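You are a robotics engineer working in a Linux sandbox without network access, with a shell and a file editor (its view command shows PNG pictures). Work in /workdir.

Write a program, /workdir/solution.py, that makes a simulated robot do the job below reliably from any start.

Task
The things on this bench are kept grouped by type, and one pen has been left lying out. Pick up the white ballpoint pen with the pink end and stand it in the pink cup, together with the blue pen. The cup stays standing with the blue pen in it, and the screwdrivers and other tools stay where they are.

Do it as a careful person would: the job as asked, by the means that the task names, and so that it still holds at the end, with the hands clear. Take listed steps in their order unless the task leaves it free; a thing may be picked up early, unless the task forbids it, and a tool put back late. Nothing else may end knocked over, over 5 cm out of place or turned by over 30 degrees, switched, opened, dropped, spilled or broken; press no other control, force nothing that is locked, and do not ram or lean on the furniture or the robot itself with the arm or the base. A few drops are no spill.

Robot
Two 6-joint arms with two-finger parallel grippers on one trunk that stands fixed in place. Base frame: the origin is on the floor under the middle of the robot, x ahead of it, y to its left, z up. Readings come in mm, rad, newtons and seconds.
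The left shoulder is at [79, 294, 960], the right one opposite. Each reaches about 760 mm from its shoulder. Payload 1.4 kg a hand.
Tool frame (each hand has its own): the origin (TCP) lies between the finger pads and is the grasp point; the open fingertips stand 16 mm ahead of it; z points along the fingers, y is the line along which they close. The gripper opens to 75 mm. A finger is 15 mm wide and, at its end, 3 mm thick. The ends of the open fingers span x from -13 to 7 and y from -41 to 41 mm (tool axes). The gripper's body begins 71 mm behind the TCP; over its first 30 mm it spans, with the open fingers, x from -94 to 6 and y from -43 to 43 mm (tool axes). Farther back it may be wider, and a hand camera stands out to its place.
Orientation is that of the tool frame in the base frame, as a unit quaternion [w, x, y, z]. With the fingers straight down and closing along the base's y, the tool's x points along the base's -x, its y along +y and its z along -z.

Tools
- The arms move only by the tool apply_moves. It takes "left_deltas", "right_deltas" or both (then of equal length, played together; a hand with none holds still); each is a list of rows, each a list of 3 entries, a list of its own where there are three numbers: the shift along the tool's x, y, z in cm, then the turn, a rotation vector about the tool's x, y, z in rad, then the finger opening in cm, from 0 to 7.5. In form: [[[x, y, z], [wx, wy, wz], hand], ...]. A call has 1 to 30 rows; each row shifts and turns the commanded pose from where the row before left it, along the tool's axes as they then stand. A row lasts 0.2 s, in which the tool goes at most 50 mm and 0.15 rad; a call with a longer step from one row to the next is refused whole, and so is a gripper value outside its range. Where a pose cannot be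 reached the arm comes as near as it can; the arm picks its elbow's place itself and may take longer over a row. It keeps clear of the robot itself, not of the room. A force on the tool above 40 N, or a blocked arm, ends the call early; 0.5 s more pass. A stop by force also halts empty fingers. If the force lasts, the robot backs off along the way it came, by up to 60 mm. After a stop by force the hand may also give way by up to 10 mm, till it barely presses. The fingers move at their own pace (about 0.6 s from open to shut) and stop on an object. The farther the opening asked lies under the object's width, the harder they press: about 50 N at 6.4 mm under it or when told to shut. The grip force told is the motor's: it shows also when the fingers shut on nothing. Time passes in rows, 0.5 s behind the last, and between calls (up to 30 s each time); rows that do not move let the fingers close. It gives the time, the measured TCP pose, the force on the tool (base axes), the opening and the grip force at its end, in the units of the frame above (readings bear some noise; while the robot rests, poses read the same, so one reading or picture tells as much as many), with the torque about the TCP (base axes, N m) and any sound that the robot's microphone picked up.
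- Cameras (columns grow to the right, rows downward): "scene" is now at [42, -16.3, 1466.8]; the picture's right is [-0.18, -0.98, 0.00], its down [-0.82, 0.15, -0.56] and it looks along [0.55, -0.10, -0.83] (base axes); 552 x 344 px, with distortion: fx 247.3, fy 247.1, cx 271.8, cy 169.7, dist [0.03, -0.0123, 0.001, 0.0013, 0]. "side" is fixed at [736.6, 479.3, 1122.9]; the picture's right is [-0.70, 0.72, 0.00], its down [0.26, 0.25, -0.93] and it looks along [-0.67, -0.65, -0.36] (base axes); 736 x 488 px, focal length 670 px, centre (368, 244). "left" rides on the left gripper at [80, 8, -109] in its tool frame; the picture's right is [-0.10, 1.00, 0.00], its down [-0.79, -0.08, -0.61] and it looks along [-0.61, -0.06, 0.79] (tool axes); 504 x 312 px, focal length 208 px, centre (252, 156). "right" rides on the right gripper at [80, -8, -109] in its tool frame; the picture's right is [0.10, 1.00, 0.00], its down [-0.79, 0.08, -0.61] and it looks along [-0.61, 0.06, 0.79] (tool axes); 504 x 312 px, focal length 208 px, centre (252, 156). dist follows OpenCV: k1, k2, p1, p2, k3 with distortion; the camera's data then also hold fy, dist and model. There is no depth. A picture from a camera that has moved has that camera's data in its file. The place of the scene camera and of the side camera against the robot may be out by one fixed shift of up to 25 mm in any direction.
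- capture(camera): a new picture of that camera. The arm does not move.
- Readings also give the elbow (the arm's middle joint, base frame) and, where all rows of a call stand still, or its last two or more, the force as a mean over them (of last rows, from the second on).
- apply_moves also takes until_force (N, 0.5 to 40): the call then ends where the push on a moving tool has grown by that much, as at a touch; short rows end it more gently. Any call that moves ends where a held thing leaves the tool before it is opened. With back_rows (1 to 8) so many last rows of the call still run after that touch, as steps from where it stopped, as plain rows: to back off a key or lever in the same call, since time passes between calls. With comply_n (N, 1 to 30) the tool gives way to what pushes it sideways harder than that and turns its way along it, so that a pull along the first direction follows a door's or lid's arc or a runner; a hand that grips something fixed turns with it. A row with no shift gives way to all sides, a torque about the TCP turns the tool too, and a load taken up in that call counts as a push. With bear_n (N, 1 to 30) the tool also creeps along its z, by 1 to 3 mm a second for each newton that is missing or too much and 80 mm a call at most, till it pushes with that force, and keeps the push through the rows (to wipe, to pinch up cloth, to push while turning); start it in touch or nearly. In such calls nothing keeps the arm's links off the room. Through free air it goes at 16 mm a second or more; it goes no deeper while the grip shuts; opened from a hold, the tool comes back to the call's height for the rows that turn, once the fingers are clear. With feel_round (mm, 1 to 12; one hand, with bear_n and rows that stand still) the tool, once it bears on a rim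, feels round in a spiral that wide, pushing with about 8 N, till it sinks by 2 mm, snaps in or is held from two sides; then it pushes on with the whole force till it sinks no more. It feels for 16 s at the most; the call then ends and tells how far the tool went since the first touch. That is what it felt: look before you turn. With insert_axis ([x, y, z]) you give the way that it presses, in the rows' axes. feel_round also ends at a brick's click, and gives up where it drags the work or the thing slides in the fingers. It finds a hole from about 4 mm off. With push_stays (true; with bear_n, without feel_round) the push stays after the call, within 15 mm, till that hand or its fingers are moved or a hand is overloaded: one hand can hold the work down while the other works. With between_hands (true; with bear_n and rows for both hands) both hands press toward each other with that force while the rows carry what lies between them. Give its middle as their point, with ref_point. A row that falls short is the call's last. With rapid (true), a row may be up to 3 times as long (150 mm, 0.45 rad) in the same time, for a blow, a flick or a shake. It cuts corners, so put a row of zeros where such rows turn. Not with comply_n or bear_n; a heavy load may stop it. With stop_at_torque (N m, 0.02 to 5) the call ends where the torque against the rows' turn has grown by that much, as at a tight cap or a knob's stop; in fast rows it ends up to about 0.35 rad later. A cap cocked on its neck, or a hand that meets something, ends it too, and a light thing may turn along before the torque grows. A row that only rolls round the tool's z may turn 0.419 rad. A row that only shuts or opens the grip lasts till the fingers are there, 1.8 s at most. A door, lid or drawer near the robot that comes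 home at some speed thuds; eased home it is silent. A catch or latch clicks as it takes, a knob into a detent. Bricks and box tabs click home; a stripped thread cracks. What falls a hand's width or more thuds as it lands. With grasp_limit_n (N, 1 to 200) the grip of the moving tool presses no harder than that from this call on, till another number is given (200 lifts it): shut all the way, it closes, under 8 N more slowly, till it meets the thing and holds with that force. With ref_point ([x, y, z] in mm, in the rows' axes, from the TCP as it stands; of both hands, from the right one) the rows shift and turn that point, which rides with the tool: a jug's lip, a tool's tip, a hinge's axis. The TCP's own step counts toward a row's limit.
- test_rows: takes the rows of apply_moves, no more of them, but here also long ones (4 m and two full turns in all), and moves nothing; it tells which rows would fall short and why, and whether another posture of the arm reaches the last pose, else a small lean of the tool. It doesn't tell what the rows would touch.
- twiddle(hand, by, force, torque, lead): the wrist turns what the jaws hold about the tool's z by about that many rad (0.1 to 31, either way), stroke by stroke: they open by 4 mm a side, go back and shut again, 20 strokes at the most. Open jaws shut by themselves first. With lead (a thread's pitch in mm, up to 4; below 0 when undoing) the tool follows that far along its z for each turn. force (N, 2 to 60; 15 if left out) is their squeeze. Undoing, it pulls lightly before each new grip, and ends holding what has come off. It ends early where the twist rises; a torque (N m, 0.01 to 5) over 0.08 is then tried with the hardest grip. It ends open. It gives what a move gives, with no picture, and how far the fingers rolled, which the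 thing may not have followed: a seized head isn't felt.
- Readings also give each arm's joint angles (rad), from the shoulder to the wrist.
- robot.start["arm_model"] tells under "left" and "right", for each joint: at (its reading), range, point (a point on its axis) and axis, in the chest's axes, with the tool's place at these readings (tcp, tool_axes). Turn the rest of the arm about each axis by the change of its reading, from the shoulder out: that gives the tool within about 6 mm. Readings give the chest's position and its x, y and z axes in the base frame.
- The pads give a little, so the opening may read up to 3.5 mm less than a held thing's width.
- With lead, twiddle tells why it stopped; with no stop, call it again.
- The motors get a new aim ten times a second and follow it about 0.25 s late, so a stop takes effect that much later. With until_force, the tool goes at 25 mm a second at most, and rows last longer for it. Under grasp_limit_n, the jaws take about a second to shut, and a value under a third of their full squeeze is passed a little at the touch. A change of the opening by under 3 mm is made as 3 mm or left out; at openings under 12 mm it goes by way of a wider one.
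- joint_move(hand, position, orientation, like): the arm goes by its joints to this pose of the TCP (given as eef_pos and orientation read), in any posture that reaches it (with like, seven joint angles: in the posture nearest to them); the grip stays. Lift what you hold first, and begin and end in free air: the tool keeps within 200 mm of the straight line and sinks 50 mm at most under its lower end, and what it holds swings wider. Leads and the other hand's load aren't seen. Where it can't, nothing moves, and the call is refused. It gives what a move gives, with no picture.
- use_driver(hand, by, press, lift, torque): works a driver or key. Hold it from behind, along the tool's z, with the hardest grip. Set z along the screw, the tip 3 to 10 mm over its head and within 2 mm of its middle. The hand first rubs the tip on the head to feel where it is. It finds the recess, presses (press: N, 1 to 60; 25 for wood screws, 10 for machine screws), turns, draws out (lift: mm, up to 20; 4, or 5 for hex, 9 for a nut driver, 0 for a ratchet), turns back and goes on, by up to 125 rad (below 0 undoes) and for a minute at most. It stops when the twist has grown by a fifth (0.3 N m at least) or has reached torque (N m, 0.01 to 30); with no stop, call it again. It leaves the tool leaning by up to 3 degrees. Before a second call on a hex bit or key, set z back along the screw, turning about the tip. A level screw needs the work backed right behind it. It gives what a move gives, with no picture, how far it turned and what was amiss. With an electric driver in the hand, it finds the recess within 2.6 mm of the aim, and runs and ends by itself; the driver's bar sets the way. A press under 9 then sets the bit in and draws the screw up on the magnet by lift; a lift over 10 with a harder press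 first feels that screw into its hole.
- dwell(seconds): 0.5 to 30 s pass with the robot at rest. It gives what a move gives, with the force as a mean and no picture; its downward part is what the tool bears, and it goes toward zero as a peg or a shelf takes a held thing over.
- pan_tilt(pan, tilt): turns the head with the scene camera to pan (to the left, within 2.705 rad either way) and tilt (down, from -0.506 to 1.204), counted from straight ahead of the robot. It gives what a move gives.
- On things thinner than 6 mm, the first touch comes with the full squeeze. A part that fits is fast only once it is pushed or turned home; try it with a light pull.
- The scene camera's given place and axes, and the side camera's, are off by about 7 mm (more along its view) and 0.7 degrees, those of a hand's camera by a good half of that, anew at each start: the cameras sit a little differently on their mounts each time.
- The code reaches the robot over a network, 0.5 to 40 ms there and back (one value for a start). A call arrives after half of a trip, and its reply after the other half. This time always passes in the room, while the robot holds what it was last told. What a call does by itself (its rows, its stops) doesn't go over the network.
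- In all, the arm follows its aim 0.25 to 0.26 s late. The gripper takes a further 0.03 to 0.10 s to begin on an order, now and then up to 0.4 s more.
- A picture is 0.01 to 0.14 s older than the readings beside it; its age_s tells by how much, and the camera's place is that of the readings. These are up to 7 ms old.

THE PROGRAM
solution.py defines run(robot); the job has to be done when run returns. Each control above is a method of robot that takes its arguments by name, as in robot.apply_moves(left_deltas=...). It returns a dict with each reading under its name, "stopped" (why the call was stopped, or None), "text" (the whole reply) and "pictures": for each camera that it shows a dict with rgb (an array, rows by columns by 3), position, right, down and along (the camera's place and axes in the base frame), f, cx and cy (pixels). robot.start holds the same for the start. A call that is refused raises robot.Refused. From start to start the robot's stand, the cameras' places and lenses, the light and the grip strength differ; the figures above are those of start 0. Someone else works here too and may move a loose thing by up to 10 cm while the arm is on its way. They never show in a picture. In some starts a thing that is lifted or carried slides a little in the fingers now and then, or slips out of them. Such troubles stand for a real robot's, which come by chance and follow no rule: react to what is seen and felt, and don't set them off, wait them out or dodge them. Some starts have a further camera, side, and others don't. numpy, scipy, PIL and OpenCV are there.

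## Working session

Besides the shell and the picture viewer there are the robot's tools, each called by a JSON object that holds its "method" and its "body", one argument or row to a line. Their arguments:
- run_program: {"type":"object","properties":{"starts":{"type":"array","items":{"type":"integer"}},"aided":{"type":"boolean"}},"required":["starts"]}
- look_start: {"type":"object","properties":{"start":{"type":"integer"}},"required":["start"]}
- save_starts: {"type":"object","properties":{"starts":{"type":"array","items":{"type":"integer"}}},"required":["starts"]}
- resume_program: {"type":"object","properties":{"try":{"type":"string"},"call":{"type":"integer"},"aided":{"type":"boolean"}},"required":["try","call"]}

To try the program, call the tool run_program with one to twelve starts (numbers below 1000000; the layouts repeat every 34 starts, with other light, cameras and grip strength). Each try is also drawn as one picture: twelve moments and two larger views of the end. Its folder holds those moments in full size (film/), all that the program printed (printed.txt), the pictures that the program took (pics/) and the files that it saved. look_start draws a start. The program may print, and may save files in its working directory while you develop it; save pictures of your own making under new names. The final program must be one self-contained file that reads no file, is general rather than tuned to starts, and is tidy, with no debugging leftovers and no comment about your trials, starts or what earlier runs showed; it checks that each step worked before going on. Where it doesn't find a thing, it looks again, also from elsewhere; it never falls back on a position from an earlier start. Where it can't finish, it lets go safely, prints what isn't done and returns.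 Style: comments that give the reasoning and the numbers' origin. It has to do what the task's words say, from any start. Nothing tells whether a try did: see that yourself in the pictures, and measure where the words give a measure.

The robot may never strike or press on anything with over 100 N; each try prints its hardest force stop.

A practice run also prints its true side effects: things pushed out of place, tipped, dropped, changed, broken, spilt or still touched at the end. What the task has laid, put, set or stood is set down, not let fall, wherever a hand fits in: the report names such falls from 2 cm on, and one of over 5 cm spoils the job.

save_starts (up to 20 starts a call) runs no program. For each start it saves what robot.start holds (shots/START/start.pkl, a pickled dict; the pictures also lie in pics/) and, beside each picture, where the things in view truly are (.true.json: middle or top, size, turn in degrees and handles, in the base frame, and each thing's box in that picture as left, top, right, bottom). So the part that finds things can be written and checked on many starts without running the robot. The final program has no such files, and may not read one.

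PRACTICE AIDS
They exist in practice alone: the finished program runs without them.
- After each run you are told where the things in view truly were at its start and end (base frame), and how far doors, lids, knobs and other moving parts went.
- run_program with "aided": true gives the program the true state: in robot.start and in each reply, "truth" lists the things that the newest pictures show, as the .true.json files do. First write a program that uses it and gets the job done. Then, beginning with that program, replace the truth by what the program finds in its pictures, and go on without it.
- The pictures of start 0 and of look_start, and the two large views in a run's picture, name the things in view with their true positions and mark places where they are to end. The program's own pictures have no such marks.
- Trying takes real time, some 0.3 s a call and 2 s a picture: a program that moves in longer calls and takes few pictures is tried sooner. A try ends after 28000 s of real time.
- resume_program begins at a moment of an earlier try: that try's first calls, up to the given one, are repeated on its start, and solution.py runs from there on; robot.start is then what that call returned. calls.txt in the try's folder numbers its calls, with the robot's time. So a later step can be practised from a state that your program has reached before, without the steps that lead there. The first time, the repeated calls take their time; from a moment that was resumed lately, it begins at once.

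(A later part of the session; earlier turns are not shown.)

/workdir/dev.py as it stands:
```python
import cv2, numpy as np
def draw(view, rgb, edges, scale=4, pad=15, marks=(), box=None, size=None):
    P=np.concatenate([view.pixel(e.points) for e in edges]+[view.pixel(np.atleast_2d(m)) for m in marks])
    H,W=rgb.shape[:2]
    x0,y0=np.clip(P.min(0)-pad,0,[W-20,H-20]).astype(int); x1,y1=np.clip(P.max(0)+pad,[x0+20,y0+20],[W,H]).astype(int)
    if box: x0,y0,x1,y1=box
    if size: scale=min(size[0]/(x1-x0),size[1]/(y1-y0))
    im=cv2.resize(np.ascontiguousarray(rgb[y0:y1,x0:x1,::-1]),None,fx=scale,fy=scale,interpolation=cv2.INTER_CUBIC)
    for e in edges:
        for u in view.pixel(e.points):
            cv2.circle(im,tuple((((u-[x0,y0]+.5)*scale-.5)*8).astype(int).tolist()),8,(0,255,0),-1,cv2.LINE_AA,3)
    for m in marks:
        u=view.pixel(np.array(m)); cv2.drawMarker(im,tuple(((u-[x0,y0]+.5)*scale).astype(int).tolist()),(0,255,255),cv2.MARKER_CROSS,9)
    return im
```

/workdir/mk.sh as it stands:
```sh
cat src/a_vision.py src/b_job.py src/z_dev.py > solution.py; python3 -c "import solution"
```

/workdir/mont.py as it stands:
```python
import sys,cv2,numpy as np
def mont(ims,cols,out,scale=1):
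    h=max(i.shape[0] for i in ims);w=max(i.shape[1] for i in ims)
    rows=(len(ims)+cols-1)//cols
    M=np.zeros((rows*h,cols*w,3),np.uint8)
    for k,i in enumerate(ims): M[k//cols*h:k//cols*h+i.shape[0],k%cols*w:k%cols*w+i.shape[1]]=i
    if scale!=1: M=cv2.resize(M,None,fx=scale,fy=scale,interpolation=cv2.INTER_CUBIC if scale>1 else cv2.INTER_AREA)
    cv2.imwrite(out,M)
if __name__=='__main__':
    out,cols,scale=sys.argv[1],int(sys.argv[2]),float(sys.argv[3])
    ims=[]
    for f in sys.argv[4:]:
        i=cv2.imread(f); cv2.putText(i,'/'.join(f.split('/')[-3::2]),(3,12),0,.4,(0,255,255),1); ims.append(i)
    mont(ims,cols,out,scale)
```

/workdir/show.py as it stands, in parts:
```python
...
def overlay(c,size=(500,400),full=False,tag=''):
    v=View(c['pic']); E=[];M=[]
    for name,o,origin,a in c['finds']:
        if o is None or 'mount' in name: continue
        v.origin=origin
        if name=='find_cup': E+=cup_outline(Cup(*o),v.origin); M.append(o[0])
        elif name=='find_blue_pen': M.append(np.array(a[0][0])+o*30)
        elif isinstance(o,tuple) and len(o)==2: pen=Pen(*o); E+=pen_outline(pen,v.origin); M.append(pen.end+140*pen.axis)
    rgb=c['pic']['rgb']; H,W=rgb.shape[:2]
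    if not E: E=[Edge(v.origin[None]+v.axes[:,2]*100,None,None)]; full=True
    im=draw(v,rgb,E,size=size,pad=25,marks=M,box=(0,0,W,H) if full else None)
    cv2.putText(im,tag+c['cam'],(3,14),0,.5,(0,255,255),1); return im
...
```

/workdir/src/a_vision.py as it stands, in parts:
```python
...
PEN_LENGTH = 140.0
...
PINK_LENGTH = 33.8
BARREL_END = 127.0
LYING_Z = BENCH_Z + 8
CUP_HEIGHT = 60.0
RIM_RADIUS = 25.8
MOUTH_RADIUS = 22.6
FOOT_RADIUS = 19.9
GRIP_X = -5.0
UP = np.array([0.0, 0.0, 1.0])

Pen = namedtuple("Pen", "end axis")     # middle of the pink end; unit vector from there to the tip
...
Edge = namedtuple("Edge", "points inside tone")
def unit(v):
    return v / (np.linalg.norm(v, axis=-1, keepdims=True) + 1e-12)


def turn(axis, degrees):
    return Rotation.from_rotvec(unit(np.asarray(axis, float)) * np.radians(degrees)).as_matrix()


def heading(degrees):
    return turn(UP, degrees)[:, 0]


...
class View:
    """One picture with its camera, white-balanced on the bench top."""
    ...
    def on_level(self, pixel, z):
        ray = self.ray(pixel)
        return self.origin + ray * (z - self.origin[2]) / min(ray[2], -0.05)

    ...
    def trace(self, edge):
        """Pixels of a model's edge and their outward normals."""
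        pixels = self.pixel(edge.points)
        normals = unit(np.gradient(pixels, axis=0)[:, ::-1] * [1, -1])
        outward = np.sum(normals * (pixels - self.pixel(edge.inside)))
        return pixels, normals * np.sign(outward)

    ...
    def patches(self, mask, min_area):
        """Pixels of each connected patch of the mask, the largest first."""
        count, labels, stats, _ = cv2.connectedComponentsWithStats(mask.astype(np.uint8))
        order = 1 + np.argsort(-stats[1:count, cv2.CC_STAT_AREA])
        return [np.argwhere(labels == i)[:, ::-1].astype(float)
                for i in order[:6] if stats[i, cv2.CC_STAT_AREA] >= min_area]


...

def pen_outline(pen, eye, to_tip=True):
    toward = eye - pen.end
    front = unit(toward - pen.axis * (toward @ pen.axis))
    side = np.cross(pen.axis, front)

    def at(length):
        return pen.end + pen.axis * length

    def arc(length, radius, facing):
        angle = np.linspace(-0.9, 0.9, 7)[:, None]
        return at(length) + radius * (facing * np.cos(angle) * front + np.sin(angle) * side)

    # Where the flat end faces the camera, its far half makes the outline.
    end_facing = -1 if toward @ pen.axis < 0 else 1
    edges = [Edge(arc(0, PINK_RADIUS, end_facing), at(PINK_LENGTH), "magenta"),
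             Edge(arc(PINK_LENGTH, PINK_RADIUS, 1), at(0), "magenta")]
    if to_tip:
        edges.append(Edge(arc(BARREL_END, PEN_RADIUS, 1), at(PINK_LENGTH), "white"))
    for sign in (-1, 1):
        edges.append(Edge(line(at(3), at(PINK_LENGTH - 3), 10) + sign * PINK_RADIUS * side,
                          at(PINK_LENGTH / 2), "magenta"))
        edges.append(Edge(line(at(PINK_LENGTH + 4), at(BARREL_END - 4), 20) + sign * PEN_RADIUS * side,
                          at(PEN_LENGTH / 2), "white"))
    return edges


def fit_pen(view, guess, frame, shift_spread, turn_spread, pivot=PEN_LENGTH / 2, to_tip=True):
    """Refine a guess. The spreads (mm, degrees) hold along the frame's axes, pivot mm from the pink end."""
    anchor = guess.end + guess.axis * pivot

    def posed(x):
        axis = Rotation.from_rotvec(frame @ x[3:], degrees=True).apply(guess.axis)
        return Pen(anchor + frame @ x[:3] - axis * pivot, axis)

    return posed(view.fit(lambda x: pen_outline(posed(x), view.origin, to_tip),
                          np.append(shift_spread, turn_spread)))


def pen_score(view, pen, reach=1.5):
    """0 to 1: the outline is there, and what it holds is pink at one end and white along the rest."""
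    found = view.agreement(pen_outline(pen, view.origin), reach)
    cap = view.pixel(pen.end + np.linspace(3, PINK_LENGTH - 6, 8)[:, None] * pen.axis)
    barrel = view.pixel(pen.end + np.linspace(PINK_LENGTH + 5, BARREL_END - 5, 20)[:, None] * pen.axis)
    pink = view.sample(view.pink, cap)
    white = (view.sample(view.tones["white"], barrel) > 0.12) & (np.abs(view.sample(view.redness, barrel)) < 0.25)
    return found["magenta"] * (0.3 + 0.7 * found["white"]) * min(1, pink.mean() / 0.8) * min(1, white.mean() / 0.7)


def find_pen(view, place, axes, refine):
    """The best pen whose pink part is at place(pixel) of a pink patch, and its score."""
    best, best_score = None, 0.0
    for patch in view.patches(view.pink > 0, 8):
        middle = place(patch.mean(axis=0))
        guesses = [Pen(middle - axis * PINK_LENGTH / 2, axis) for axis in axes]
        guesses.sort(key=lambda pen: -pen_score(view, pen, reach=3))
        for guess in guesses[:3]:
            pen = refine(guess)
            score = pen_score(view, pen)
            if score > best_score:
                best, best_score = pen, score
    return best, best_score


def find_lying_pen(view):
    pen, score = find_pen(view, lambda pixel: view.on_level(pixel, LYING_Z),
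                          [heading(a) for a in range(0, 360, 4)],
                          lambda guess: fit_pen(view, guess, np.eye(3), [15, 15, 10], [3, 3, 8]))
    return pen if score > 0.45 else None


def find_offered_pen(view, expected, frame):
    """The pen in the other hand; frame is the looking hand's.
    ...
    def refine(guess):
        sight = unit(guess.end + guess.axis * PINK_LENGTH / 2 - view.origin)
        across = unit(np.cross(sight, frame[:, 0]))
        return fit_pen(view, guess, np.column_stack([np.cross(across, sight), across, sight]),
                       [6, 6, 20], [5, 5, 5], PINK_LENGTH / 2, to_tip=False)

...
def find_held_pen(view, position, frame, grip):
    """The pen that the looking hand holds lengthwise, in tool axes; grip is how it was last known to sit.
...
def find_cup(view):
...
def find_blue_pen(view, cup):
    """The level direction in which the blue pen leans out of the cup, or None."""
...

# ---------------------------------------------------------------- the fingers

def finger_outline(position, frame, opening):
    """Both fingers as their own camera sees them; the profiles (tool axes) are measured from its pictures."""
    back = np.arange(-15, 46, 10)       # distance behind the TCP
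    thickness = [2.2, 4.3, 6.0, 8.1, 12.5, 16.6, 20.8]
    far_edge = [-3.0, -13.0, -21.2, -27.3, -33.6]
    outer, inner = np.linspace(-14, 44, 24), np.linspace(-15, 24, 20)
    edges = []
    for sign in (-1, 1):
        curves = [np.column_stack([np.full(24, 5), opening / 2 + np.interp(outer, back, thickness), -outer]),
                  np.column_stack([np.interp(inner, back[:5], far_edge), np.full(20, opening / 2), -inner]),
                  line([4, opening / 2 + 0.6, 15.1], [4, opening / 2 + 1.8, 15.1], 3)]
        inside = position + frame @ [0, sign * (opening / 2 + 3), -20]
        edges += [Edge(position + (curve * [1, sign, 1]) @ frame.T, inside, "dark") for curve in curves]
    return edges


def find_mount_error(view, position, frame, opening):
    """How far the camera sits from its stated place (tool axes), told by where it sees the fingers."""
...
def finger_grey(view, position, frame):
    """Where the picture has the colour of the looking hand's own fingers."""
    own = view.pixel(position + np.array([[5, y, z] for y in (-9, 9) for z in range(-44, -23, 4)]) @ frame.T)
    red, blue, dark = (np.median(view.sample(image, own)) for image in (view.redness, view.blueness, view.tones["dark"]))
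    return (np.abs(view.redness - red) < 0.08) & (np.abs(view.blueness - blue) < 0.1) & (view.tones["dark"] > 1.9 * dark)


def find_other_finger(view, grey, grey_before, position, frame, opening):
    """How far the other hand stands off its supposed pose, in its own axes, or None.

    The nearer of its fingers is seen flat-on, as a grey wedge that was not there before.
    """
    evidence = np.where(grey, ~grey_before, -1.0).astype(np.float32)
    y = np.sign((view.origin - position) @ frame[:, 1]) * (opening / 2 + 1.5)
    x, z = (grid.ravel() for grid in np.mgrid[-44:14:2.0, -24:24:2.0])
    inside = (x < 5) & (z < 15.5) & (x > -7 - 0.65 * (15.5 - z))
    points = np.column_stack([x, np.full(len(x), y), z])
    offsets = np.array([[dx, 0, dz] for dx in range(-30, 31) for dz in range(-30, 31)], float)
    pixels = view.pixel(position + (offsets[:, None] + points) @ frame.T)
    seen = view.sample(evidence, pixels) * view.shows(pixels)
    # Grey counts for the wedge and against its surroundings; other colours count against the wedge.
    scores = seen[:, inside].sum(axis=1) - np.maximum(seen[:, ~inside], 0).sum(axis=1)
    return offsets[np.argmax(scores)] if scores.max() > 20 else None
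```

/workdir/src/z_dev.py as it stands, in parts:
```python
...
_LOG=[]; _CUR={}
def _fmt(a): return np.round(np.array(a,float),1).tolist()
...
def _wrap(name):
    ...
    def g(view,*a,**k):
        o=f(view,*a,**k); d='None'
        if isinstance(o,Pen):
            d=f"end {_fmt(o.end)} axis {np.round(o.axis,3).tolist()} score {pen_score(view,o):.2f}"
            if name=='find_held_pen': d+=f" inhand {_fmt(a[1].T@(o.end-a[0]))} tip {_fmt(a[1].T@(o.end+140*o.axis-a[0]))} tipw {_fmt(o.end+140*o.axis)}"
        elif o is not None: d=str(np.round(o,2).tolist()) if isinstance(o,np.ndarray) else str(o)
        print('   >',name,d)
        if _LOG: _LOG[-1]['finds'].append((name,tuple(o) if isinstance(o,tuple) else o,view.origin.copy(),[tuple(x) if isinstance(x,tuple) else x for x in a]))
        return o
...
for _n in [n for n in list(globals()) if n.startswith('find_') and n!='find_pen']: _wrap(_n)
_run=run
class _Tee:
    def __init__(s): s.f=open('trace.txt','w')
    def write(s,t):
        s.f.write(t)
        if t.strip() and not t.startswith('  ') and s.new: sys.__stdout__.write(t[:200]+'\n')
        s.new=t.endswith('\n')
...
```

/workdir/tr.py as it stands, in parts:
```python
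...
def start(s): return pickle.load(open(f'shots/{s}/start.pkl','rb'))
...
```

View /workdir/v/a.png

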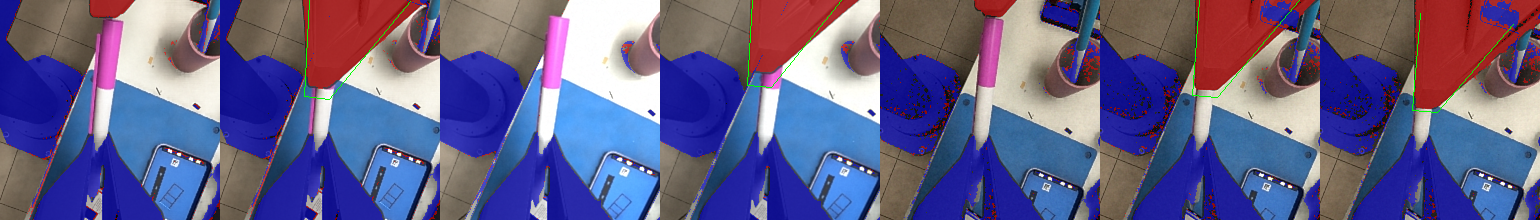

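```bash
cd /workdir && python3 - <<'E'
s=open('src/a_vision.py').read()
s=s.replace('''GRIP_X = -5.0
''','')
s=s.replace('''def finger_outline(position, frame, opening):
    """Both fingers as their own camera sees them; the profiles (tool axes) are measured from its pictures."""
    back = np.arange(-15, 46, 10)       # distance behind the TCP
    thickness = [2.2, 4.3, 6.0, 8.1, 12.5, 16.6, 20.8]
    far_edge = [-3.0, -13.0, -21.2, -27.3, -33.6]
''','''def finger_thickness(back):
    return np.interp(back, np.arange(-15, 46, 10), [2.2, 4.3, 6.0, 8.1, 12.5, 16.6, 20.8])


def finger_far_edge(back):
    return np.interp(back, np.arange(-15, 26, 10), [-3.0, -13.0, -21.2, -27.3, -33.6])


def finger_outline(position, frame, opening):
    """Both fingers as their own camera sees them."""
''')
s=s.replace('np.interp(outer, back, thickness)','finger_thickness(outer)').replace('np.interp(inner, back[:5], far_edge)','finger_far_edge(inner)')
s=s.replace('(x > -7 - 0.65 * (15.5 - z))','(x > finger_far_edge(-z))')
s=s.replace('''def find_pen(view, place, axes, refine):''','''def find_pen(view, place, axes, refine):''')
s=s.replace('''

# ---------------------------------------------------------------- the fingers''','''

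def find_standing_pen(view, cup):
    """The white pen standing in the cup, or None."""
    floor = cup.rim - cup.axis * CUP_DEPTH
    best, best_score = None, 0.3
    for patch in view.patches(view.pink > 0, 20):
        # Upright or leaning, the middle of the pink part is 110 to 123 mm above the floor.
        cap = view.on_level(patch.mean(axis=0), floor[2] + 115)
        for foot in [floor] + [floor + 12 * heading(a) for a in range(0, 360, 45)]:
            axis = unit(foot - cap)
            pen = fit_pen(view, Pen(cap - axis * PINK_LENGTH / 2, axis), np.eye(3), [5, 5, 5], [3, 3, 3],
                          PINK_LENGTH / 2, shown=70)
            at_rim = pen.end + pen.axis * ((cup.rim - pen.end) @ cup.axis) / (pen.axis @ cup.axis)
            score = pen_score(view, pen, shown=70)
            if np.linalg.norm(at_rim - cup.rim) < RIM_RADIUS and score > best_score:
                best, best_score = pen, score
    return best


# ---------------------------------------------------------------- the fingers''')
s=s.replace('CUP_HEIGHT = 60.0\n','CUP_HEIGHT = 60.0\nCUP_DEPTH = 56.0\n')
s=s.replace('def pen_outline(pen, eye, to_tip=True):','def pen_outline(pen, eye, shown=BARREL_END):')
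s=s.replace('    if to_tip:\n','    if shown == BARREL_END:\n').replace('at(BARREL_END - 4), 20)','at(shown - 4), 20)')
s=s.replace('pivot=PEN_LENGTH / 2, to_tip=True)','pivot=PEN_LENGTH / 2, shown=BARREL_END)').replace('view.origin, to_tip)','view.origin, shown)')
s=s.replace('def pen_score(view, pen, reach=1.5):','def pen_score(view, pen, reach=1.5, shown=BARREL_END):')
s=s.replace('pen_outline(pen, view.origin), reach)','pen_outline(pen, view.origin, shown), reach)').replace('BARREL_END - 5, 20)','shown - 5, 20)')
s=s.replace('PINK_LENGTH / 2, to_tip=False)','PINK_LENGTH / 2, shown=120)')
open('src/a_vision.py','w').write(s)
E
cat > src/b_job.py <<'E'


# ---------------------------------------------------------------- the hands

class Setback(Exception):
    """A step did not work; the job is taken up again from a fresh look."""


def pointing_down(yaw):
    """Tool frame with the fingers down and the camera looking toward the bearing yaw."""
    return turn(UP, yaw) @ np.diag([-1.0, 1.0, -1.0])


def bearing_of(v):
    return np.degrees(np.arctan2(v[1], v[0]))


class Hand:
    def __init__(self, robot, side):
        self.robot, self.side = robot, side
        self.sign = 1 if side == "left" else -1
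        self.shoulder = np.array([79, self.sign * 294, 960.0])
        self.read(robot.start)
        self.aim_opening = self.opening
        self.mount_error = self.cast = None
        self.holding = False

    def read(self, reply):
        w, x, y, z = reply[f"{self.side}_orientation"]
        self.frame = Rotation.from_quat([x, y, z, w]).as_matrix()
        self.position = np.array(reply[f"{self.side}_eef_pos"], float)
        self.opening = reply[f"{self.side}_opening"]

    def rows(self, position, frame, step):
        shift = position - self.position
        spin = Rotation.from_matrix(self.frame.T @ frame).as_rotvec()
        count = int(np.clip(np.ceil(max(np.linalg.norm(shift) / step, np.linalg.norm(spin) / 0.12)), 1, 30))
        return [[((self.frame @ Rotation.from_rotvec(spin * i / count).as_matrix()).T @ shift / count / 10).tolist(),
                 (spin / count).tolist(), self.aim_opening / 10] for i in range(count)]

    def play(self, rows, **options):
        reply = self.robot.apply_moves(**{f"{self.side}_deltas": rows}, **options)
        self.read(reply)
        if self.holding and not self.grips_pen():
            self.holding = False
            raise Setback("the pen slipped out of the fingers")
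        if reply["stopped"]:
            raise Setback(f"the {self.side} arm was stopped: {reply['stopped']}")

    def reaches(self, position, frame):
        reply = self.robot.test_rows(**{f"{self.side}_deltas": self.rows(position, frame, 25)})
        return "fall short" not in reply["text"]

    def move(self, position, frame=None, step=20, within=6.0):
        frame = self.frame if frame is None else frame
        for _ in range(4):
            self.play(self.rows(position, frame, step))
            if np.linalg.norm(position - self.position) < within:
                return
        if np.linalg.norm(position - self.position) > max(within, 12):
            raise Setback(f"the {self.side} arm did not get to its aim")

    def set_opening(self, opening, **options):
        self.aim_opening = opening
        self.play([[[0, 0, 0], [0, 0, 0], opening / 10]] * 2, **options)

    def grips_pen(self):
        return 5 < self.opening < 15

    def grip(self):
        self.set_opening(0, grasp_limit_n=25)
        self.holding = self.grips_pen()
        if not self.holding:
            raise Setback(f"the {self.side} fingers shut to {self.opening} mm, not on the pen")

    def release(self, opening=34):
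        self.holding = False
        self.set_opening(opening)

    def look(self, picture=None):
        view = View(picture or self.robot.capture(camera=self.side)["pictures"][self.side], self.cast)
        self.cast = view.cast
        if self.mount_error is None and not self.holding:
            self.mount_error = find_mount_error(view, self.position, self.frame, self.opening)
        if self.mount_error is not None:
            view.origin += self.frame @ self.mount_error
        return view

    def rise(self, height):
        if self.position[2] < height - 15:
            self.move(np.append(self.position[:2], height), within=15)

    def park(self):
        self.rise(920)
        self.move(np.array([290, self.sign * 240, 1000.0]), pointing_down(0), step=30, within=15)


# ---------------------------------------------------------------- the job

PICK_AT = 68.0
SLANT = turn([0, 1, 0], 20)
TAKEN = Pen(np.array([-5, 0, 0]) - SLANT[:, 2] * 12, SLANT[:, 2])
OFFERED = Pen(np.array([PICK_AT, 0, 11]), np.array([-1.0, 0, 0]))


class Job:
    def __init__(self, robot):
        self.robot = robot
        self.left, self.right = Hand(robot, "left"), Hand(robot, "right")
        self.hands = (self.right, self.left)
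        views = [hand.look(robot.start["pictures"][hand.side]) for hand in self.hands]
        views.append(View(robot.start["pictures"]["scene"]))
        self.pen = self.search(find_lying_pen, "white pen", views)
        self.cup = self.search(find_cup, "pink cup", views)
        self.clear_spot = self.pen.end + self.pen.axis * PEN_LENGTH / 2

    def lookouts(self, views):
        yield from views
        for hand in self.hands:
            yield hand.look()
        yield View(self.robot.capture(camera="scene")["pictures"]["scene"])
        for x, y in ((280, 100), (350, 120)):
            for hand in self.hands:
                if not hand.holding:
                    hand.rise(980)
                    hand.move(np.array([x, hand.sign * y, 980.0]), pointing_down(0), step=30, within=15)
                    yield hand.look()

    def search(self, find, name, views=()):
        for view in self.lookouts(views):
            found = find(view)
            if found is not None:
                return found
        raise Setback(f"the {name} was not found")

    def pick(self, hand):
        pen = self.pen
        hand.aim_opening = 34
        for height, back in ((110, 45), (60, 35), (35, 30)):
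            level = unit(pen.axis * [1, 1, 0])
            hand.move(pen.end + pen.axis * PICK_AT - level * back + UP * height, pointing_down(bearing_of(level)))
            pen = find_lying_pen(hand.look())
            if pen is None:
                raise Setback("the pen is not where it was")
        frame = pointing_down(bearing_of(pen.axis))
        spot = pen.end + pen.axis * PICK_AT
        hand.move(spot + UP * 22, frame, within=3)
        heights = [hand.position[2]]
        for _ in range(9):
            hand.play(hand.rows(hand.position - UP * 3, hand.frame, 3))
            heights.append(hand.position[2])
            if len(heights) > 4 and heights[-3] - heights[-1] < 1.5:
                break
        hand.grip()
        hand.move(hand.position + UP * 40, step=10, within=15)

    def hand_over(self, giver, taker):
        spot = giver.position
        place = np.array([np.clip(spot[0], 295, 350), np.clip(spot[1], -70, 0), 890])
        giver.move(place, turn(UP, giver.sign * 70) @ turn([0, 1, 0], 35) @ pointing_down(0))
        offered = Pen(giver.position + giver.frame @ OFFERED.end, giver.frame @ OFFERED.axis)
        toward_robot = giver.frame[:, 1] * -np.sign(giver.frame[0, 1])
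        grey_before = finger_grey(giver.look(), giver.position, giver.frame)
        taker.aim_opening = 40
        pen = offered
        for gap in (80, 30, 0, 0, 0, 0, 0):
            x = unit(toward_robot - pen.axis * (toward_robot @ pen.axis))
            frame = np.column_stack([x, np.cross(pen.axis, x), pen.axis]) @ SLANT.T
            taker.move(pen.end - pen.axis * gap - frame @ TAKEN.end, frame, within=6 if gap else 2.5)
            view = taker.look()
            pen = find_offered_pen(view, pen, taker.frame)
            if pen is None:
                raise Setback("the offered pen was not seen")
            if gap:
                continue
            side_view = giver.look()
            grey = finger_grey(side_view, giver.position, giver.frame)
            offset = find_other_finger(side_view, grey, grey_before, taker.position + offered.end - pen.end,
                                       taker.frame, taker.opening)
            sight = unit(pen.end - view.origin)
            farther = 15 if offset is None else -offset[0] / (sight @ taker.frame[:, 0])
            pen = Pen(pen.end + sight * farther, pen.axis)
            miss = taker.frame.T @ (pen.end - taker.position) - TAKEN.end
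            print("   miss", miss.round(1))
            if offset is not None and np.all(np.abs(miss) < [3.5, 4, 5]):
                break
        else:
            raise Setback("the hands could not be lined up")
        taker.grip()
        self.grip = Pen(TAKEN.end + miss * [1, 0, 1], TAKEN.axis)
        giver.release()
        giver.move(giver.position - giver.frame[:, 2] * 50, within=15)
        giver.park()

    def pose_for(self, tip, axis, yaw):
        """The hand's pose that puts the held pen's tip there, with the pen along axis."""
        frame = pointing_down(yaw)
        frame = Rotation.align_vectors([axis], [frame @ self.grip.axis])[0].as_matrix() @ frame
        return tip - frame @ (self.grip.end + self.grip.axis * PEN_LENGTH), frame

    def measure_grip(self, hand):
        hand.move(*self.pose_for(self.clear_spot + [-10, 0, 65], -UP, 0))
        held = find_held_pen(hand.look(), hand.position, hand.frame, self.grip)
        if held is None:
            raise Setback("the held pen was not seen")
        self.grip = held

    def insert(self, hand):
        cup = self.cup
        outward = unit((cup.rim - hand.shoulder) * [1, 1, 0])
        yaw = bearing_of(outward)
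        hand.move(*self.pose_for(np.append(hand.position[:2], cup.rim[2] + 65), -UP, yaw / 2), within=15)
        hand.move(*self.pose_for(cup.rim - outward * 25 + UP * 65, -UP, yaw))
        view = hand.look()
        cup = find_cup(view)
        if cup is None:
            raise Setback("the cup is not where it was")
        lean = find_blue_pen(view, cup)
        side = np.zeros(3) if lean is None else np.cross(UP, lean)
        side *= -np.sign(side @ outward)
        for height in (28, 8, -15, -35, -52):
            hand.move(*self.pose_for(cup.rim + side * 10 + cup.axis * height, -cup.axis, yaw), step=6, within=3)
            view = hand.look()
            find_held_pen(view, hand.position, hand.frame, self.grip)
            cup = find_cup(view) or cup
            tip = hand.position + hand.frame @ (self.grip.end + self.grip.axis * PEN_LENGTH)
            print("   tip-rim", (tip - cup.rim).round(1))
        self.cup = cup
        hand.release(32)
        hand.look()
        hand.move(hand.position + cup.axis * 50, step=10, within=15)
        hand.move(hand.position + UP * 20 - outward * 20, within=15)
        view = hand.look()
        cup = find_cup(view)
        print("standing", cup is not None and find_standing_pen(view, cup) is not None)

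    def attempt(self):
        giver, taker = self.right, self.left
        taker.park()
        self.pick(giver)
        self.hand_over(giver, taker)
        self.measure_grip(taker)
        self.insert(taker)
        taker.park()


def run(robot):
    try:
        Job(robot).attempt()
    except Setback as setback:
        print(f"Setback: {setback}")
E
python3 - <<'E'
s=open('/workdir/src/z_dev.py').read()
s=s.replace('''            d=f"end {_fmt(o.end)} axis {np.round(o.axis,3).tolist()} score {pen_score(view,o):.2f}"
            if name=='find_held_pen': d+=f" inhand {_fmt(a[1].T@(o.end-a[0]))} tip {_fmt(a[1].T@(o.end+140*o.axis-a[0]))} tipw {_fmt(o.end+140*o.axis)}"
''','''            w=Pen(a[0]+a[1]@o.end,a[1]@o.axis) if name=='find_held_pen' else o
            d=f"end {_fmt(o.end)} axis {np.round(o.axis,3).tolist()} score {pen_score(view,w):.2f} tip {_fmt(o.end+140*o.axis)}"
        elif isinstance(o,Cup): d=f"rim {_fmt(o.rim)} axis {np.round(o.axis,3).tolist()}"
''')
s=s.replace('''        if _LOG: _LOG[-1]['finds'].append((name,tuple(o) if isinstance(o,tuple) else o,view.origin.copy(),[tuple(x) if isinstance(x,tuple) else x for x in a]))''',
'''        q=w if isinstance(o,Pen) else o
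        for c in _LOG[-3:]:
            if c['pic'] is view._pic: c['finds'].append((name,tuple(q) if isinstance(q,tuple) else q,view.origin.copy(),[tuple(x) if isinstance(x,tuple) else x for x in a])); c['cast']=view.cast''')
s=s.replace('''_run=run
''','''_vi=View.__init__
def _vi2(s,p,*a,**k): _vi(s,p,*a,**k); s._pic=p
View.__init__=_vi2
_run=run
''')
open('/workdir/src/z_dev.py','w').write(s)
s=open('/workdir/show.py').read()
s=s.replace("v=View(c['pic']); E=[]","v=View(c['pic'],c.get('cast')); E=[]")
s=s.replace("""        elif isinstance(o,tuple) and len(o)==2:""","""        elif name=='find_other_finger':
            pb,Rb,op=a[2:]; y=np.sign((v.origin-pb)@Rb[:,1])*(op/2+1.5); b=np.linspace(-15,20,12)
            E.append(Edge(pb+(np.r_[np.c_[b*0+5,b*0+y,-b],np.c_[finger_far_edge(b),b*0+y,-b]]+o)@Rb.T,None,None))
        elif isinstance(o,tuple) and len(o)==2:""")
open('/workdir/show.py','w').write(s)
E
sh mk.sh
```

```text
(no output)
```

{"method": "run_program", "body": {
  "starts": [2,3,4],
  "aided": true
}}

```text
start 2: the program ran to its end; ended at 28 s after 27 calls; force stops 0; side effects: white pen is still touched; picture: runs/009_start2/film.png
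truly, at the start (base frame, mm): ballpoint pen middle [301.0, -57.0, 768.0], turned -90.0 degrees; cup top [360.0, 100.0, 764.0], turned -90.0 degrees; gel pen middle [354.0, 113.0, 815.0], turned -96.0 degrees; ribbon cable middle [339.0, -133.0, 774.0], turned -99.0 degrees; phone battery middle [344.0, -136.0, 773.0], turned -99.0 degrees; speaker module middle [282.0, -126.0, 771.0], turned -99.0 degrees; opened phone middle [351.0, -137.0, 772.0], turned -99.0 degrees; repair mat middle [351.0, -124.0, 761.0], turned -88.0 degrees; board cover middle [406.0, -146.0, 779.0], turned -99.0 degrees; pen cup middle [360.0, 100.0, 790.0], turned -90.0 degrees; near clamp screw middle [286.0, 193.0, 772.0], turned to -0.0 degrees (shut -3240.0, open 3240.0); near holder jaw middle [334.0, 200.0, 776.0], slid to 0.0 (shut -18.0, open 18.0); glue tube middle [503.0, -105.0, 867.0], turned -90.0 degrees; phone back cover middle [412.0, -94.0, 767.0], turned -87.0 degrees; cross screwdriver middle [503.0, -168.0, 849.0], turned -90.0 degrees; precision screwdriver middle [376.0, -231.0, 768.0], turned -90.0 degrees
truly, at the end (base frame, mm): ballpoint pen middle [305.0, -35.0, 883.0], turned -171.0 degrees; cup top [360.0, 100.0, 764.0], turned -90.0 degrees; speaker module middle [282.0, -126.0, 771.0], turned -99.0 degrees; ribbon cable middle [339.0, -134.0, 774.0], turned -99.0 degrees; phone battery middle [344.0, -136.0, 773.0], turned -99.0 degrees; opened phone middle [351.0, -137.0, 772.0], turned -99.0 degrees; repair mat middle [351.0, -124.0, 761.0], turned -88.0 degrees; gel pen middle [354.0, 113.0, 815.0], turned -96.0 degrees; sim tray middle [415.0, -71.0, 765.0], turned -104.0 degrees; phone back cover middle [412.0, -94.0, 767.0], turned -87.0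 degrees; tape scrap middle [319.0, 77.0, 760.0], turned -90.0 degrees; pen cup middle [360.0, 100.0, 790.0], turned -90.0 degrees; board cover middle [406.0, -146.0, 779.0], turned -99.0 degrees; foam scrap middle [397.0, 48.0, 761.0], turned -90.0 degrees; dropper cap middle [448.0, 57.0, 809.0], turned -90.0 degrees; pry tool middle [498.0, -3.0, 820.0], turned -84.0 degrees
truly, parts that move: near clamp screw turns from -3240 (shut) to 3240 (open) degrees: -0 at the start, -0 to -0 on the way, -0 at the end; near holder jaw slides from -18 (shut) to 18 (open) mm: 0 at the start, 0 to 0 on the way, 0 at the end; leg of the blue tweezers turns from 0 (shut) to 4 (open) degrees: -0 at the start, -0 to -0 on the way, -0 at the end
Setback: the offered pen was not seen

start 3: the program ran to its end; ended at 47 s after 43 calls; force stops 0; side effects: white pen is still touched; picture: runs/009_start3/film.png
truly, at the start (base frame, mm): ballpoint pen middle [351.0, -7.0, 768.0], turned -90.0 degrees; cup top [410.0, 150.0, 764.0], turned -90.0 degrees; gel pen middle [404.0, 162.0, 815.0], turned -96.0 degrees; speaker module middle [332.0, -76.0, 771.0], turned -99.0 degrees; pen cup middle [410.0, 150.0, 790.0], turned -90.0 degrees; ribbon cable middle [389.0, -83.0, 774.0], turned -99.0 degrees; phone battery middle [394.0, -86.0, 773.0], turned -99.0 degrees; near clamp screw middle [336.0, 243.0, 772.0], turned to -0.0 degrees (shut -3240.0, open 3240.0); near holder jaw middle [384.0, 250.0, 776.0], slid to 0.0 (shut -18.0, open 18.0); opened phone middle [401.0, -87.0, 772.0], turned -99.0 degrees; repair mat middle [401.0, -74.0, 761.0], turned -88.0 degrees; leg of the blue tweezers middle [336.0, -192.0, 768.0], turned to -0.0 degrees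 (shut 0.0, open 4.0); tweezers middle [344.0, -187.0, 768.0], turned -123.0 degrees; board holder middle [418.0, 265.0, 770.0], turned -83.0 degrees; board cover middle [456.0, -96.0, 779.0], turned -99.0 degrees; far holder jaw middle [453.0, 258.0, 776.0], slid to 0.0 (shut -18.0, open 18.0)
truly, at the end (base frame, mm): ballpoint pen middle [342.0, 36.0, 964.0], turned -72.0 degrees; cup top [410.0, 150.0, 764.0], turned -90.0 degrees; temperature down key middle [343.0, -323.0, 868.0], slid to -0.0 (shut 0.0, open 2.0); temperature up key middle [333.0, -345.0, 868.0], slid to -0.0 (shut 0.0, open 2.0); warm preset key middle [320.0, -374.0, 868.0], slid to -0.0 (shut 0.0, open 2.0); air flow dial middle [333.0, -332.0, 834.0], turned to 120.0 degrees (shut 0.0, open 240.0); station power switch middle [318.0, -373.0, 829.0], turned to 12.0 degrees (shut -12.0, open 12.0); tweezers middle [344.0, -187.0, 768.0], turned -123.0 degrees; hot air station middle [388.0, -401.0, 843.0], turned -114.0 degrees; leg of the blue tweezers middle [336.0, -192.0, 768.0], turned to -0.0 degrees (shut 0.0, open 4.0); gel pen middle [404.0, 162.0, 815.0], turned -96.0 degrees; hot air handpiece middle [330.0, -438.0, 854.0], turned -108.0 degrees; glue wad middle [381.0, -243.0, 763.0], turned -91.0 degrees; glue tube middle [553.0, -55.0, 867.0], turned -90.0 degrees; flat screwdriver middle [559.0, -7.0, 845.0], turned -90.0 degrees; pen cup middle [410.0, 150.0, 790.0], turned -90.0 degrees
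truly, parts that move: near clamp screw turns from -3240 (shut) to 3240 (open) degrees: -0 at the start, -0 to -0 on the way, -0 at the end; near holder jaw slides from -18 (shut) to 18 (open) mm: 0 at the start, 0 to 0 on the way, 0 at the end; leg of the blue tweezers turns from 0 (shut) to 4 (open) degrees: -0 at the start, -0 to -0 on the way, -0 at the end; far holder jaw slides from -18 (shut) to 18 (open) mm: 0 at the start, 0 to 0 on the way, 0 at the end; temperature down key slides from 0 (shut) to 2 (open) mm: -0 at the start, -0 to -0 on the way, -0 at the end; air flow dial turns from 0 (shut) to 240 (open) degrees: 120 at the start, 120 to 120 on the way, 120 at the end; station power switch turns from -12 (shut) to 12 (open) degrees: 12 at the start, 12 to 12 on the way, 12 at the end; temperature up key slides from 0 (shut) to 2 (open) mm: -0 at the start, -0 to -0 on the way, -0 at the end
Setback: the left arm did not get to its aim

start 4: the program ran to its end; ended at 42 s after 37 calls; force stops 0; side effects: white pen is still touched; picture: runs/009_start4/film.png
truly, at the start (base frame, mm): ballpoint pen middle [351.0, -107.0, 768.0], turned -90.0 degrees; cup top [410.0, 50.0, 764.0], turned -90.0 degrees; gel pen middle [404.0, 62.0, 815.0], turned -96.0 degrees; ribbon cable middle [389.0, -183.0, 774.0], turned -99.0 degrees; speaker module middle [332.0, -176.0, 771.0], turned -99.0 degrees; phone battery middle [394.0, -186.0, 773.0], turned -99.0 degrees; near clamp screw middle [336.0, 143.0, 772.0], turned to -0.0 degrees (shut -3240.0, open 3240.0); opened phone middle [401.0, -187.0, 772.0], turned -99.0 degrees; near holder jaw middle [384.0, 150.0, 776.0], slid to 0.0 (shut -18.0, open 18.0); pen cup middle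 [410.0, 50.0, 790.0], turned -90.0 degrees; repair mat middle [401.0, -174.0, 761.0], turned -88.0 degrees; board cover middle [456.0, -196.0, 779.0], turned -99.0 degrees; leg of the blue tweezers middle [336.0, -292.0, 768.0], turned to -0.0 degrees (shut 0.0, open 4.0); precision screwdriver middle [426.0, -281.0, 768.0], turned -90.0 degrees; tweezers middle [344.0, -287.0, 768.0], turned -123.0 degrees; board holder middle [418.0, 165.0, 770.0], turned -83.0 degrees
truly, at the end (base frame, mm): ballpoint pen middle [346.0, -80.0, 894.0], turned 114.0 degrees; cup top [410.0, 50.0, 764.0], turned -90.0 degrees; speaker module middle [332.0, -176.0, 771.0], turned -99.0 degrees; ribbon cable middle [389.0, -184.0, 774.0], turned -99.0 degrees; gel pen middle [404.0, 62.0, 815.0], turned -96.0 degrees; phone battery middle [394.0, -186.0, 773.0], turned -99.0 degrees; opened phone middle [401.0, -187.0, 772.0], turned -99.0 degrees; repair mat middle [401.0, -174.0, 761.0], turned -88.0 degrees; pen cup middle [410.0, 50.0, 790.0], turned -90.0 degrees; tape scrap middle [369.0, 27.0, 760.0], turned -90.0 degrees; sim tray middle [465.0, -121.0, 765.0], turned -104.0 degrees; phone back cover middle [461.0, -144.0, 767.0], turned -87.0 degrees; foam scrap middle [447.0, -2.0, 761.0], turned -90.0 degrees; pry tool middle [548.0, -53.0, 820.0], turned -84.0 degrees; dropper cap middle [498.0, 7.0, 809.0], turned -90.0 degrees; flat screwdriver middle [558.0, -107.0, 845.0], turned -90.0 degrees
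truly, parts that move: near clamp screw turns from -3240 (shut) to 3240 (open) degrees: -0 at the start, -0 to -0 on the way, -0 at the end; near holder jaw slides from -18 (shut) to 18 (open) mm: 0 at the start, 0 to 0 on the way, 0 at the end; leg of the blue tweezers turns from 0 (shut) to 4 (open) degrees: -0 at the start, -0 to -0 on the way, -0 at the end
Setback: the left arm did not get to its aim
```

```bash
cd /workdir && cat > tl.sh <<'E'
# tl.sh run start from
sed -n "/#$3 /,\$p" runs/$(printf %03d $1)_start$2/trace.txt | sed 's/ CUP=.*//' | cut -c1-${4:-210}
E
sh tl.sh 9 2 23; echo; sh tl.sh 9 3 22 260; echo;  sh tl.sh 9 4 22 260; python3 show.py 9s2:4,5 9s3:4,5,6,7,8,9,10,11
```

```text
  #23 t25.9 l n3 [280.6, 30.6, 941.5] F[2.1, 0.7, 0.7] op40.0 
  #24 CAP5 left PEN=[305.0, -35.0, 883.0]/-171.0/57
   > find_offered_pen end [288.0, 18.7, 927.5] axis [0.305, -0.814, -0.495] score 0.11 tip [330.7, -95.2, 858.2]
  #25 t27.2 l n2 [285.1, 8.2, 915.9] F[-3.0, 4.9, 1.4] op40.0 
  #26 t27.9 l n1 [289.3, 4.9, 922.1] F[1.8, -2.3, -0.6] op40.0 
  #27 CAP6 left PEN=[305.0, -35.0, 883.0]/-171.0/57
   > find_offered_pen None
Setback: the offered pen was not seen

  #22 t21.7 r n4 [341.7, 12.4, 802.1] F[2.6, 0.6, -3.2] op8.8 
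  #23 t22.9 r n3 [350.8, 19.8, 822.8] F[0.2, 0.2, -2.8] op8.8 
  #24 t25.6 r n11 [350.3, 2.5, 892.3] F[8.8, 3.5, -1.1] op8.8 
  #25 CAP3 right PEN=[351.0, 5.0, 874.0]/-22.0/61
  #26 t28.2 l n10 [302.9, 113.4, 960.0] F[3.7, 1.1, 1.6] op40.0 
  #27 CAP4 left PEN=[351.0, 5.0, 874.0]/-22.0/61
   > find_offered_pen end [327.8, 58.4, 923.5] axis [0.31, -0.817, -0.486] score 0.39 tip [371.2, -56.0, 855.4]
  #28 t29.7 l n3 [317.1, 69.0, 933.4] F[2.6, 0.7, 1.8] op40.0 
  #29 CAP5 left PEN=[351.0, 5.0, 874.0]/-22.0/61
   > find_offered_pen end [327.1, 56.4, 922.6] axis [0.317, -0.839, -0.443] score 0.34 tip [371.4, -61.0, 860.7]
  #30 t30.9 l n2 [324.5, 44.9, 914.0] F[-3.0, 3.9, 3.6] op40.0 
  #31 t31.6 l n1 [328.1, 43.1, 915.9] F[-3.2, 1.4, 0.4] op40.0 
  #32 CAP6 left PEN=[351.0, 5.0, 874.0]/-22.0/61
   > find_offered_pen end [326.3, 53.4, 920.0] axis [0.309, -0.818, -0.486] score 0.12 tip [369.5, -61.1, 852.0]
  #33 CAP7 right PEN=[351.0, 5.0, 874.0]/-22.0/61
   > find_other_finger [2.0, 0.0, 3.0]
   miss [1.5 0.7 3.9]
  #34 t35.0 l n2 [328.1, 42.8, 914.6] F[-0.8, 1.0, 1.5] op9.0 
  #35 t36.2 r n2 [350.1, 1.9, 892.8] F[3.7, 1.6, 0.3] op33.9 
  #36 t37.3 r n3 [358.1, -26.1, 931.5] F[-0.6, 0.9, -2.4] op33.9 
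  #37 t40.3 r n12 [290.6, -238.8, 1001.8] F[-0.8, 1.0, -0.4] op33.9 
  #38 t42.8 l n10 [350.0, 25.8, 966.7] F[-3.5, 5.3, -3.3] op9.0 
  #39 CAP8 left PEN=[352.0, 38.0, 907.0]/-64.0/3
   > find_held_pen end [-3.2, -0.5, -10.8] axis [0.084, 0.001, 0.996] score 0.33 tip [8.6, -0.4, 128.7]
  #40 t44.4 l n4 [349.7, 23.8, 1020.8] F[-6.4, 5.7, -5.1] op9.0  left hand out of reach, approached as far as the arm can: row 3 (row 3: joint 4 at its end (1 is at the shoulder); short by 4.0 mm and 0.017 rad)
  #41 t45.1 l n2 [350.1, 23.9, 1020.7] F[-7.8, 5.9, -6.1] op9.0  left hand out of reach, approached as far as the arm can: row 1 (row 1: joint 4 at its end (1 is at the shoulder); short by 11.0 mm and 0.052 rad)
  #42 t45.9 l n2 [350.2, 23.9, 1021.0] F[-1.0, 0.6, -1.2] op9.0  left hand out of reach, approached as far as the arm can: row 1 (row 1: joint 4 at its end (1 is at the shoulder); short by 13.0 mm and 0.052 rad)
  #43 t46.6 l n2 [350.7, 24.6, 1021.0] F[1.5, -1.4, 0.9] op9.0  left hand out of reach, approached as far as the arm can: row 1 (row 1: joint 4 at its end (1 is at the shoulder); short by 11.0 mm and 0.052 rad)
Setback: the left arm did not get to its aim

  #22 t25.6 l n11 [302.9, 41.3, 966.7] F[1.3, 0.5, 2.5] op40.2 
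  #23 t26.4 l n1 [304.3, 39.8, 957.7] F[-3.2, 2.0, 0.7] op40.2 
  #24 CAP4 left PEN=[350.0, -63.0, 885.0]/150.0/57
   > find_offered_pen end [332.5, -11.9, 933.1] axis [0.309, -0.813, -0.494] score 0.18 tip [375.7, -125.7, 863.9]
  #25 t27.6 l n3 [321.5, 1.5, 937.2] F[-2.2, 4.9, 0.2] op40.2 
  #26 CAP5 left PEN=[350.0, -63.0, 885.0]/150.0/57
   > find_offered_pen end [332.0, -12.5, 931.7] axis [0.309, -0.813, -0.494] score 0.25 tip [375.2, -126.3, 862.6]
  #27 t28.9 l n2 [330.6, -24.6, 925.4] F[-4.2, 4.9, 1.7] op40.2 
  #28 CAP6 left PEN=[350.0, -63.0, 885.0]/150.0/57
   > find_offered_pen end [331.8, -11.1, 930.4] axis [0.309, -0.813, -0.494] score 0.25 tip [375.1, -124.9, 861.3]
  #29 CAP7 right PEN=[350.0, -63.0, 885.0]/150.0/57
   > find_other_finger [-2.0, 0.0, 2.0]
   miss [ 1.1  1.7 -1.2]
  #30 t31.8 l n2 [331.2, -24.4, 924.0] F[-1.1, 3.1, 0.0] op9.0 
  #31 t32.9 r n2 [350.6, -68.4, 892.3] F[2.3, 0.0, -1.3] op33.9 
  #32 t34.1 r n3 [358.2, -95.7, 931.2] F[-2.6, 1.5, -2.1] op33.9 
  #33 t37.0 r n12 [292.8, -240.9, 1003.6] F[3.3, 0.3, 2.9] op33.9 
  #34 t39.5 l n10 [359.2, -112.2, 975.0] F[-3.4, 4.3, -1.7] op9.0 
  #35 t40.3 l n1 [360.2, -113.9, 974.8] F[-4.8, 8.8, -3.7] op9.0  left hand out of reach, approached as far as the arm can: row 1 (row 1: joint 4 at its end (1 is at the shoulder); short by 15.0 mm and 0.087 rad)
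  #36 t41.0 l n1 [345.1, -91.8, 950.4] F[6.4, -9.7, 2.6] op9.0 
  #37 t41.7 l n1 [344.7, -91.3, 951.3] F[4.3, -6.2, 1.9] op9.0  left hand out of reach, approached as far as the arm can: row 1 (row 1: joint 4 at its end (1 is at the shoulder); short by 21.0 mm and 0.052 rad)
Setback: the left arm did not get to its aim
```

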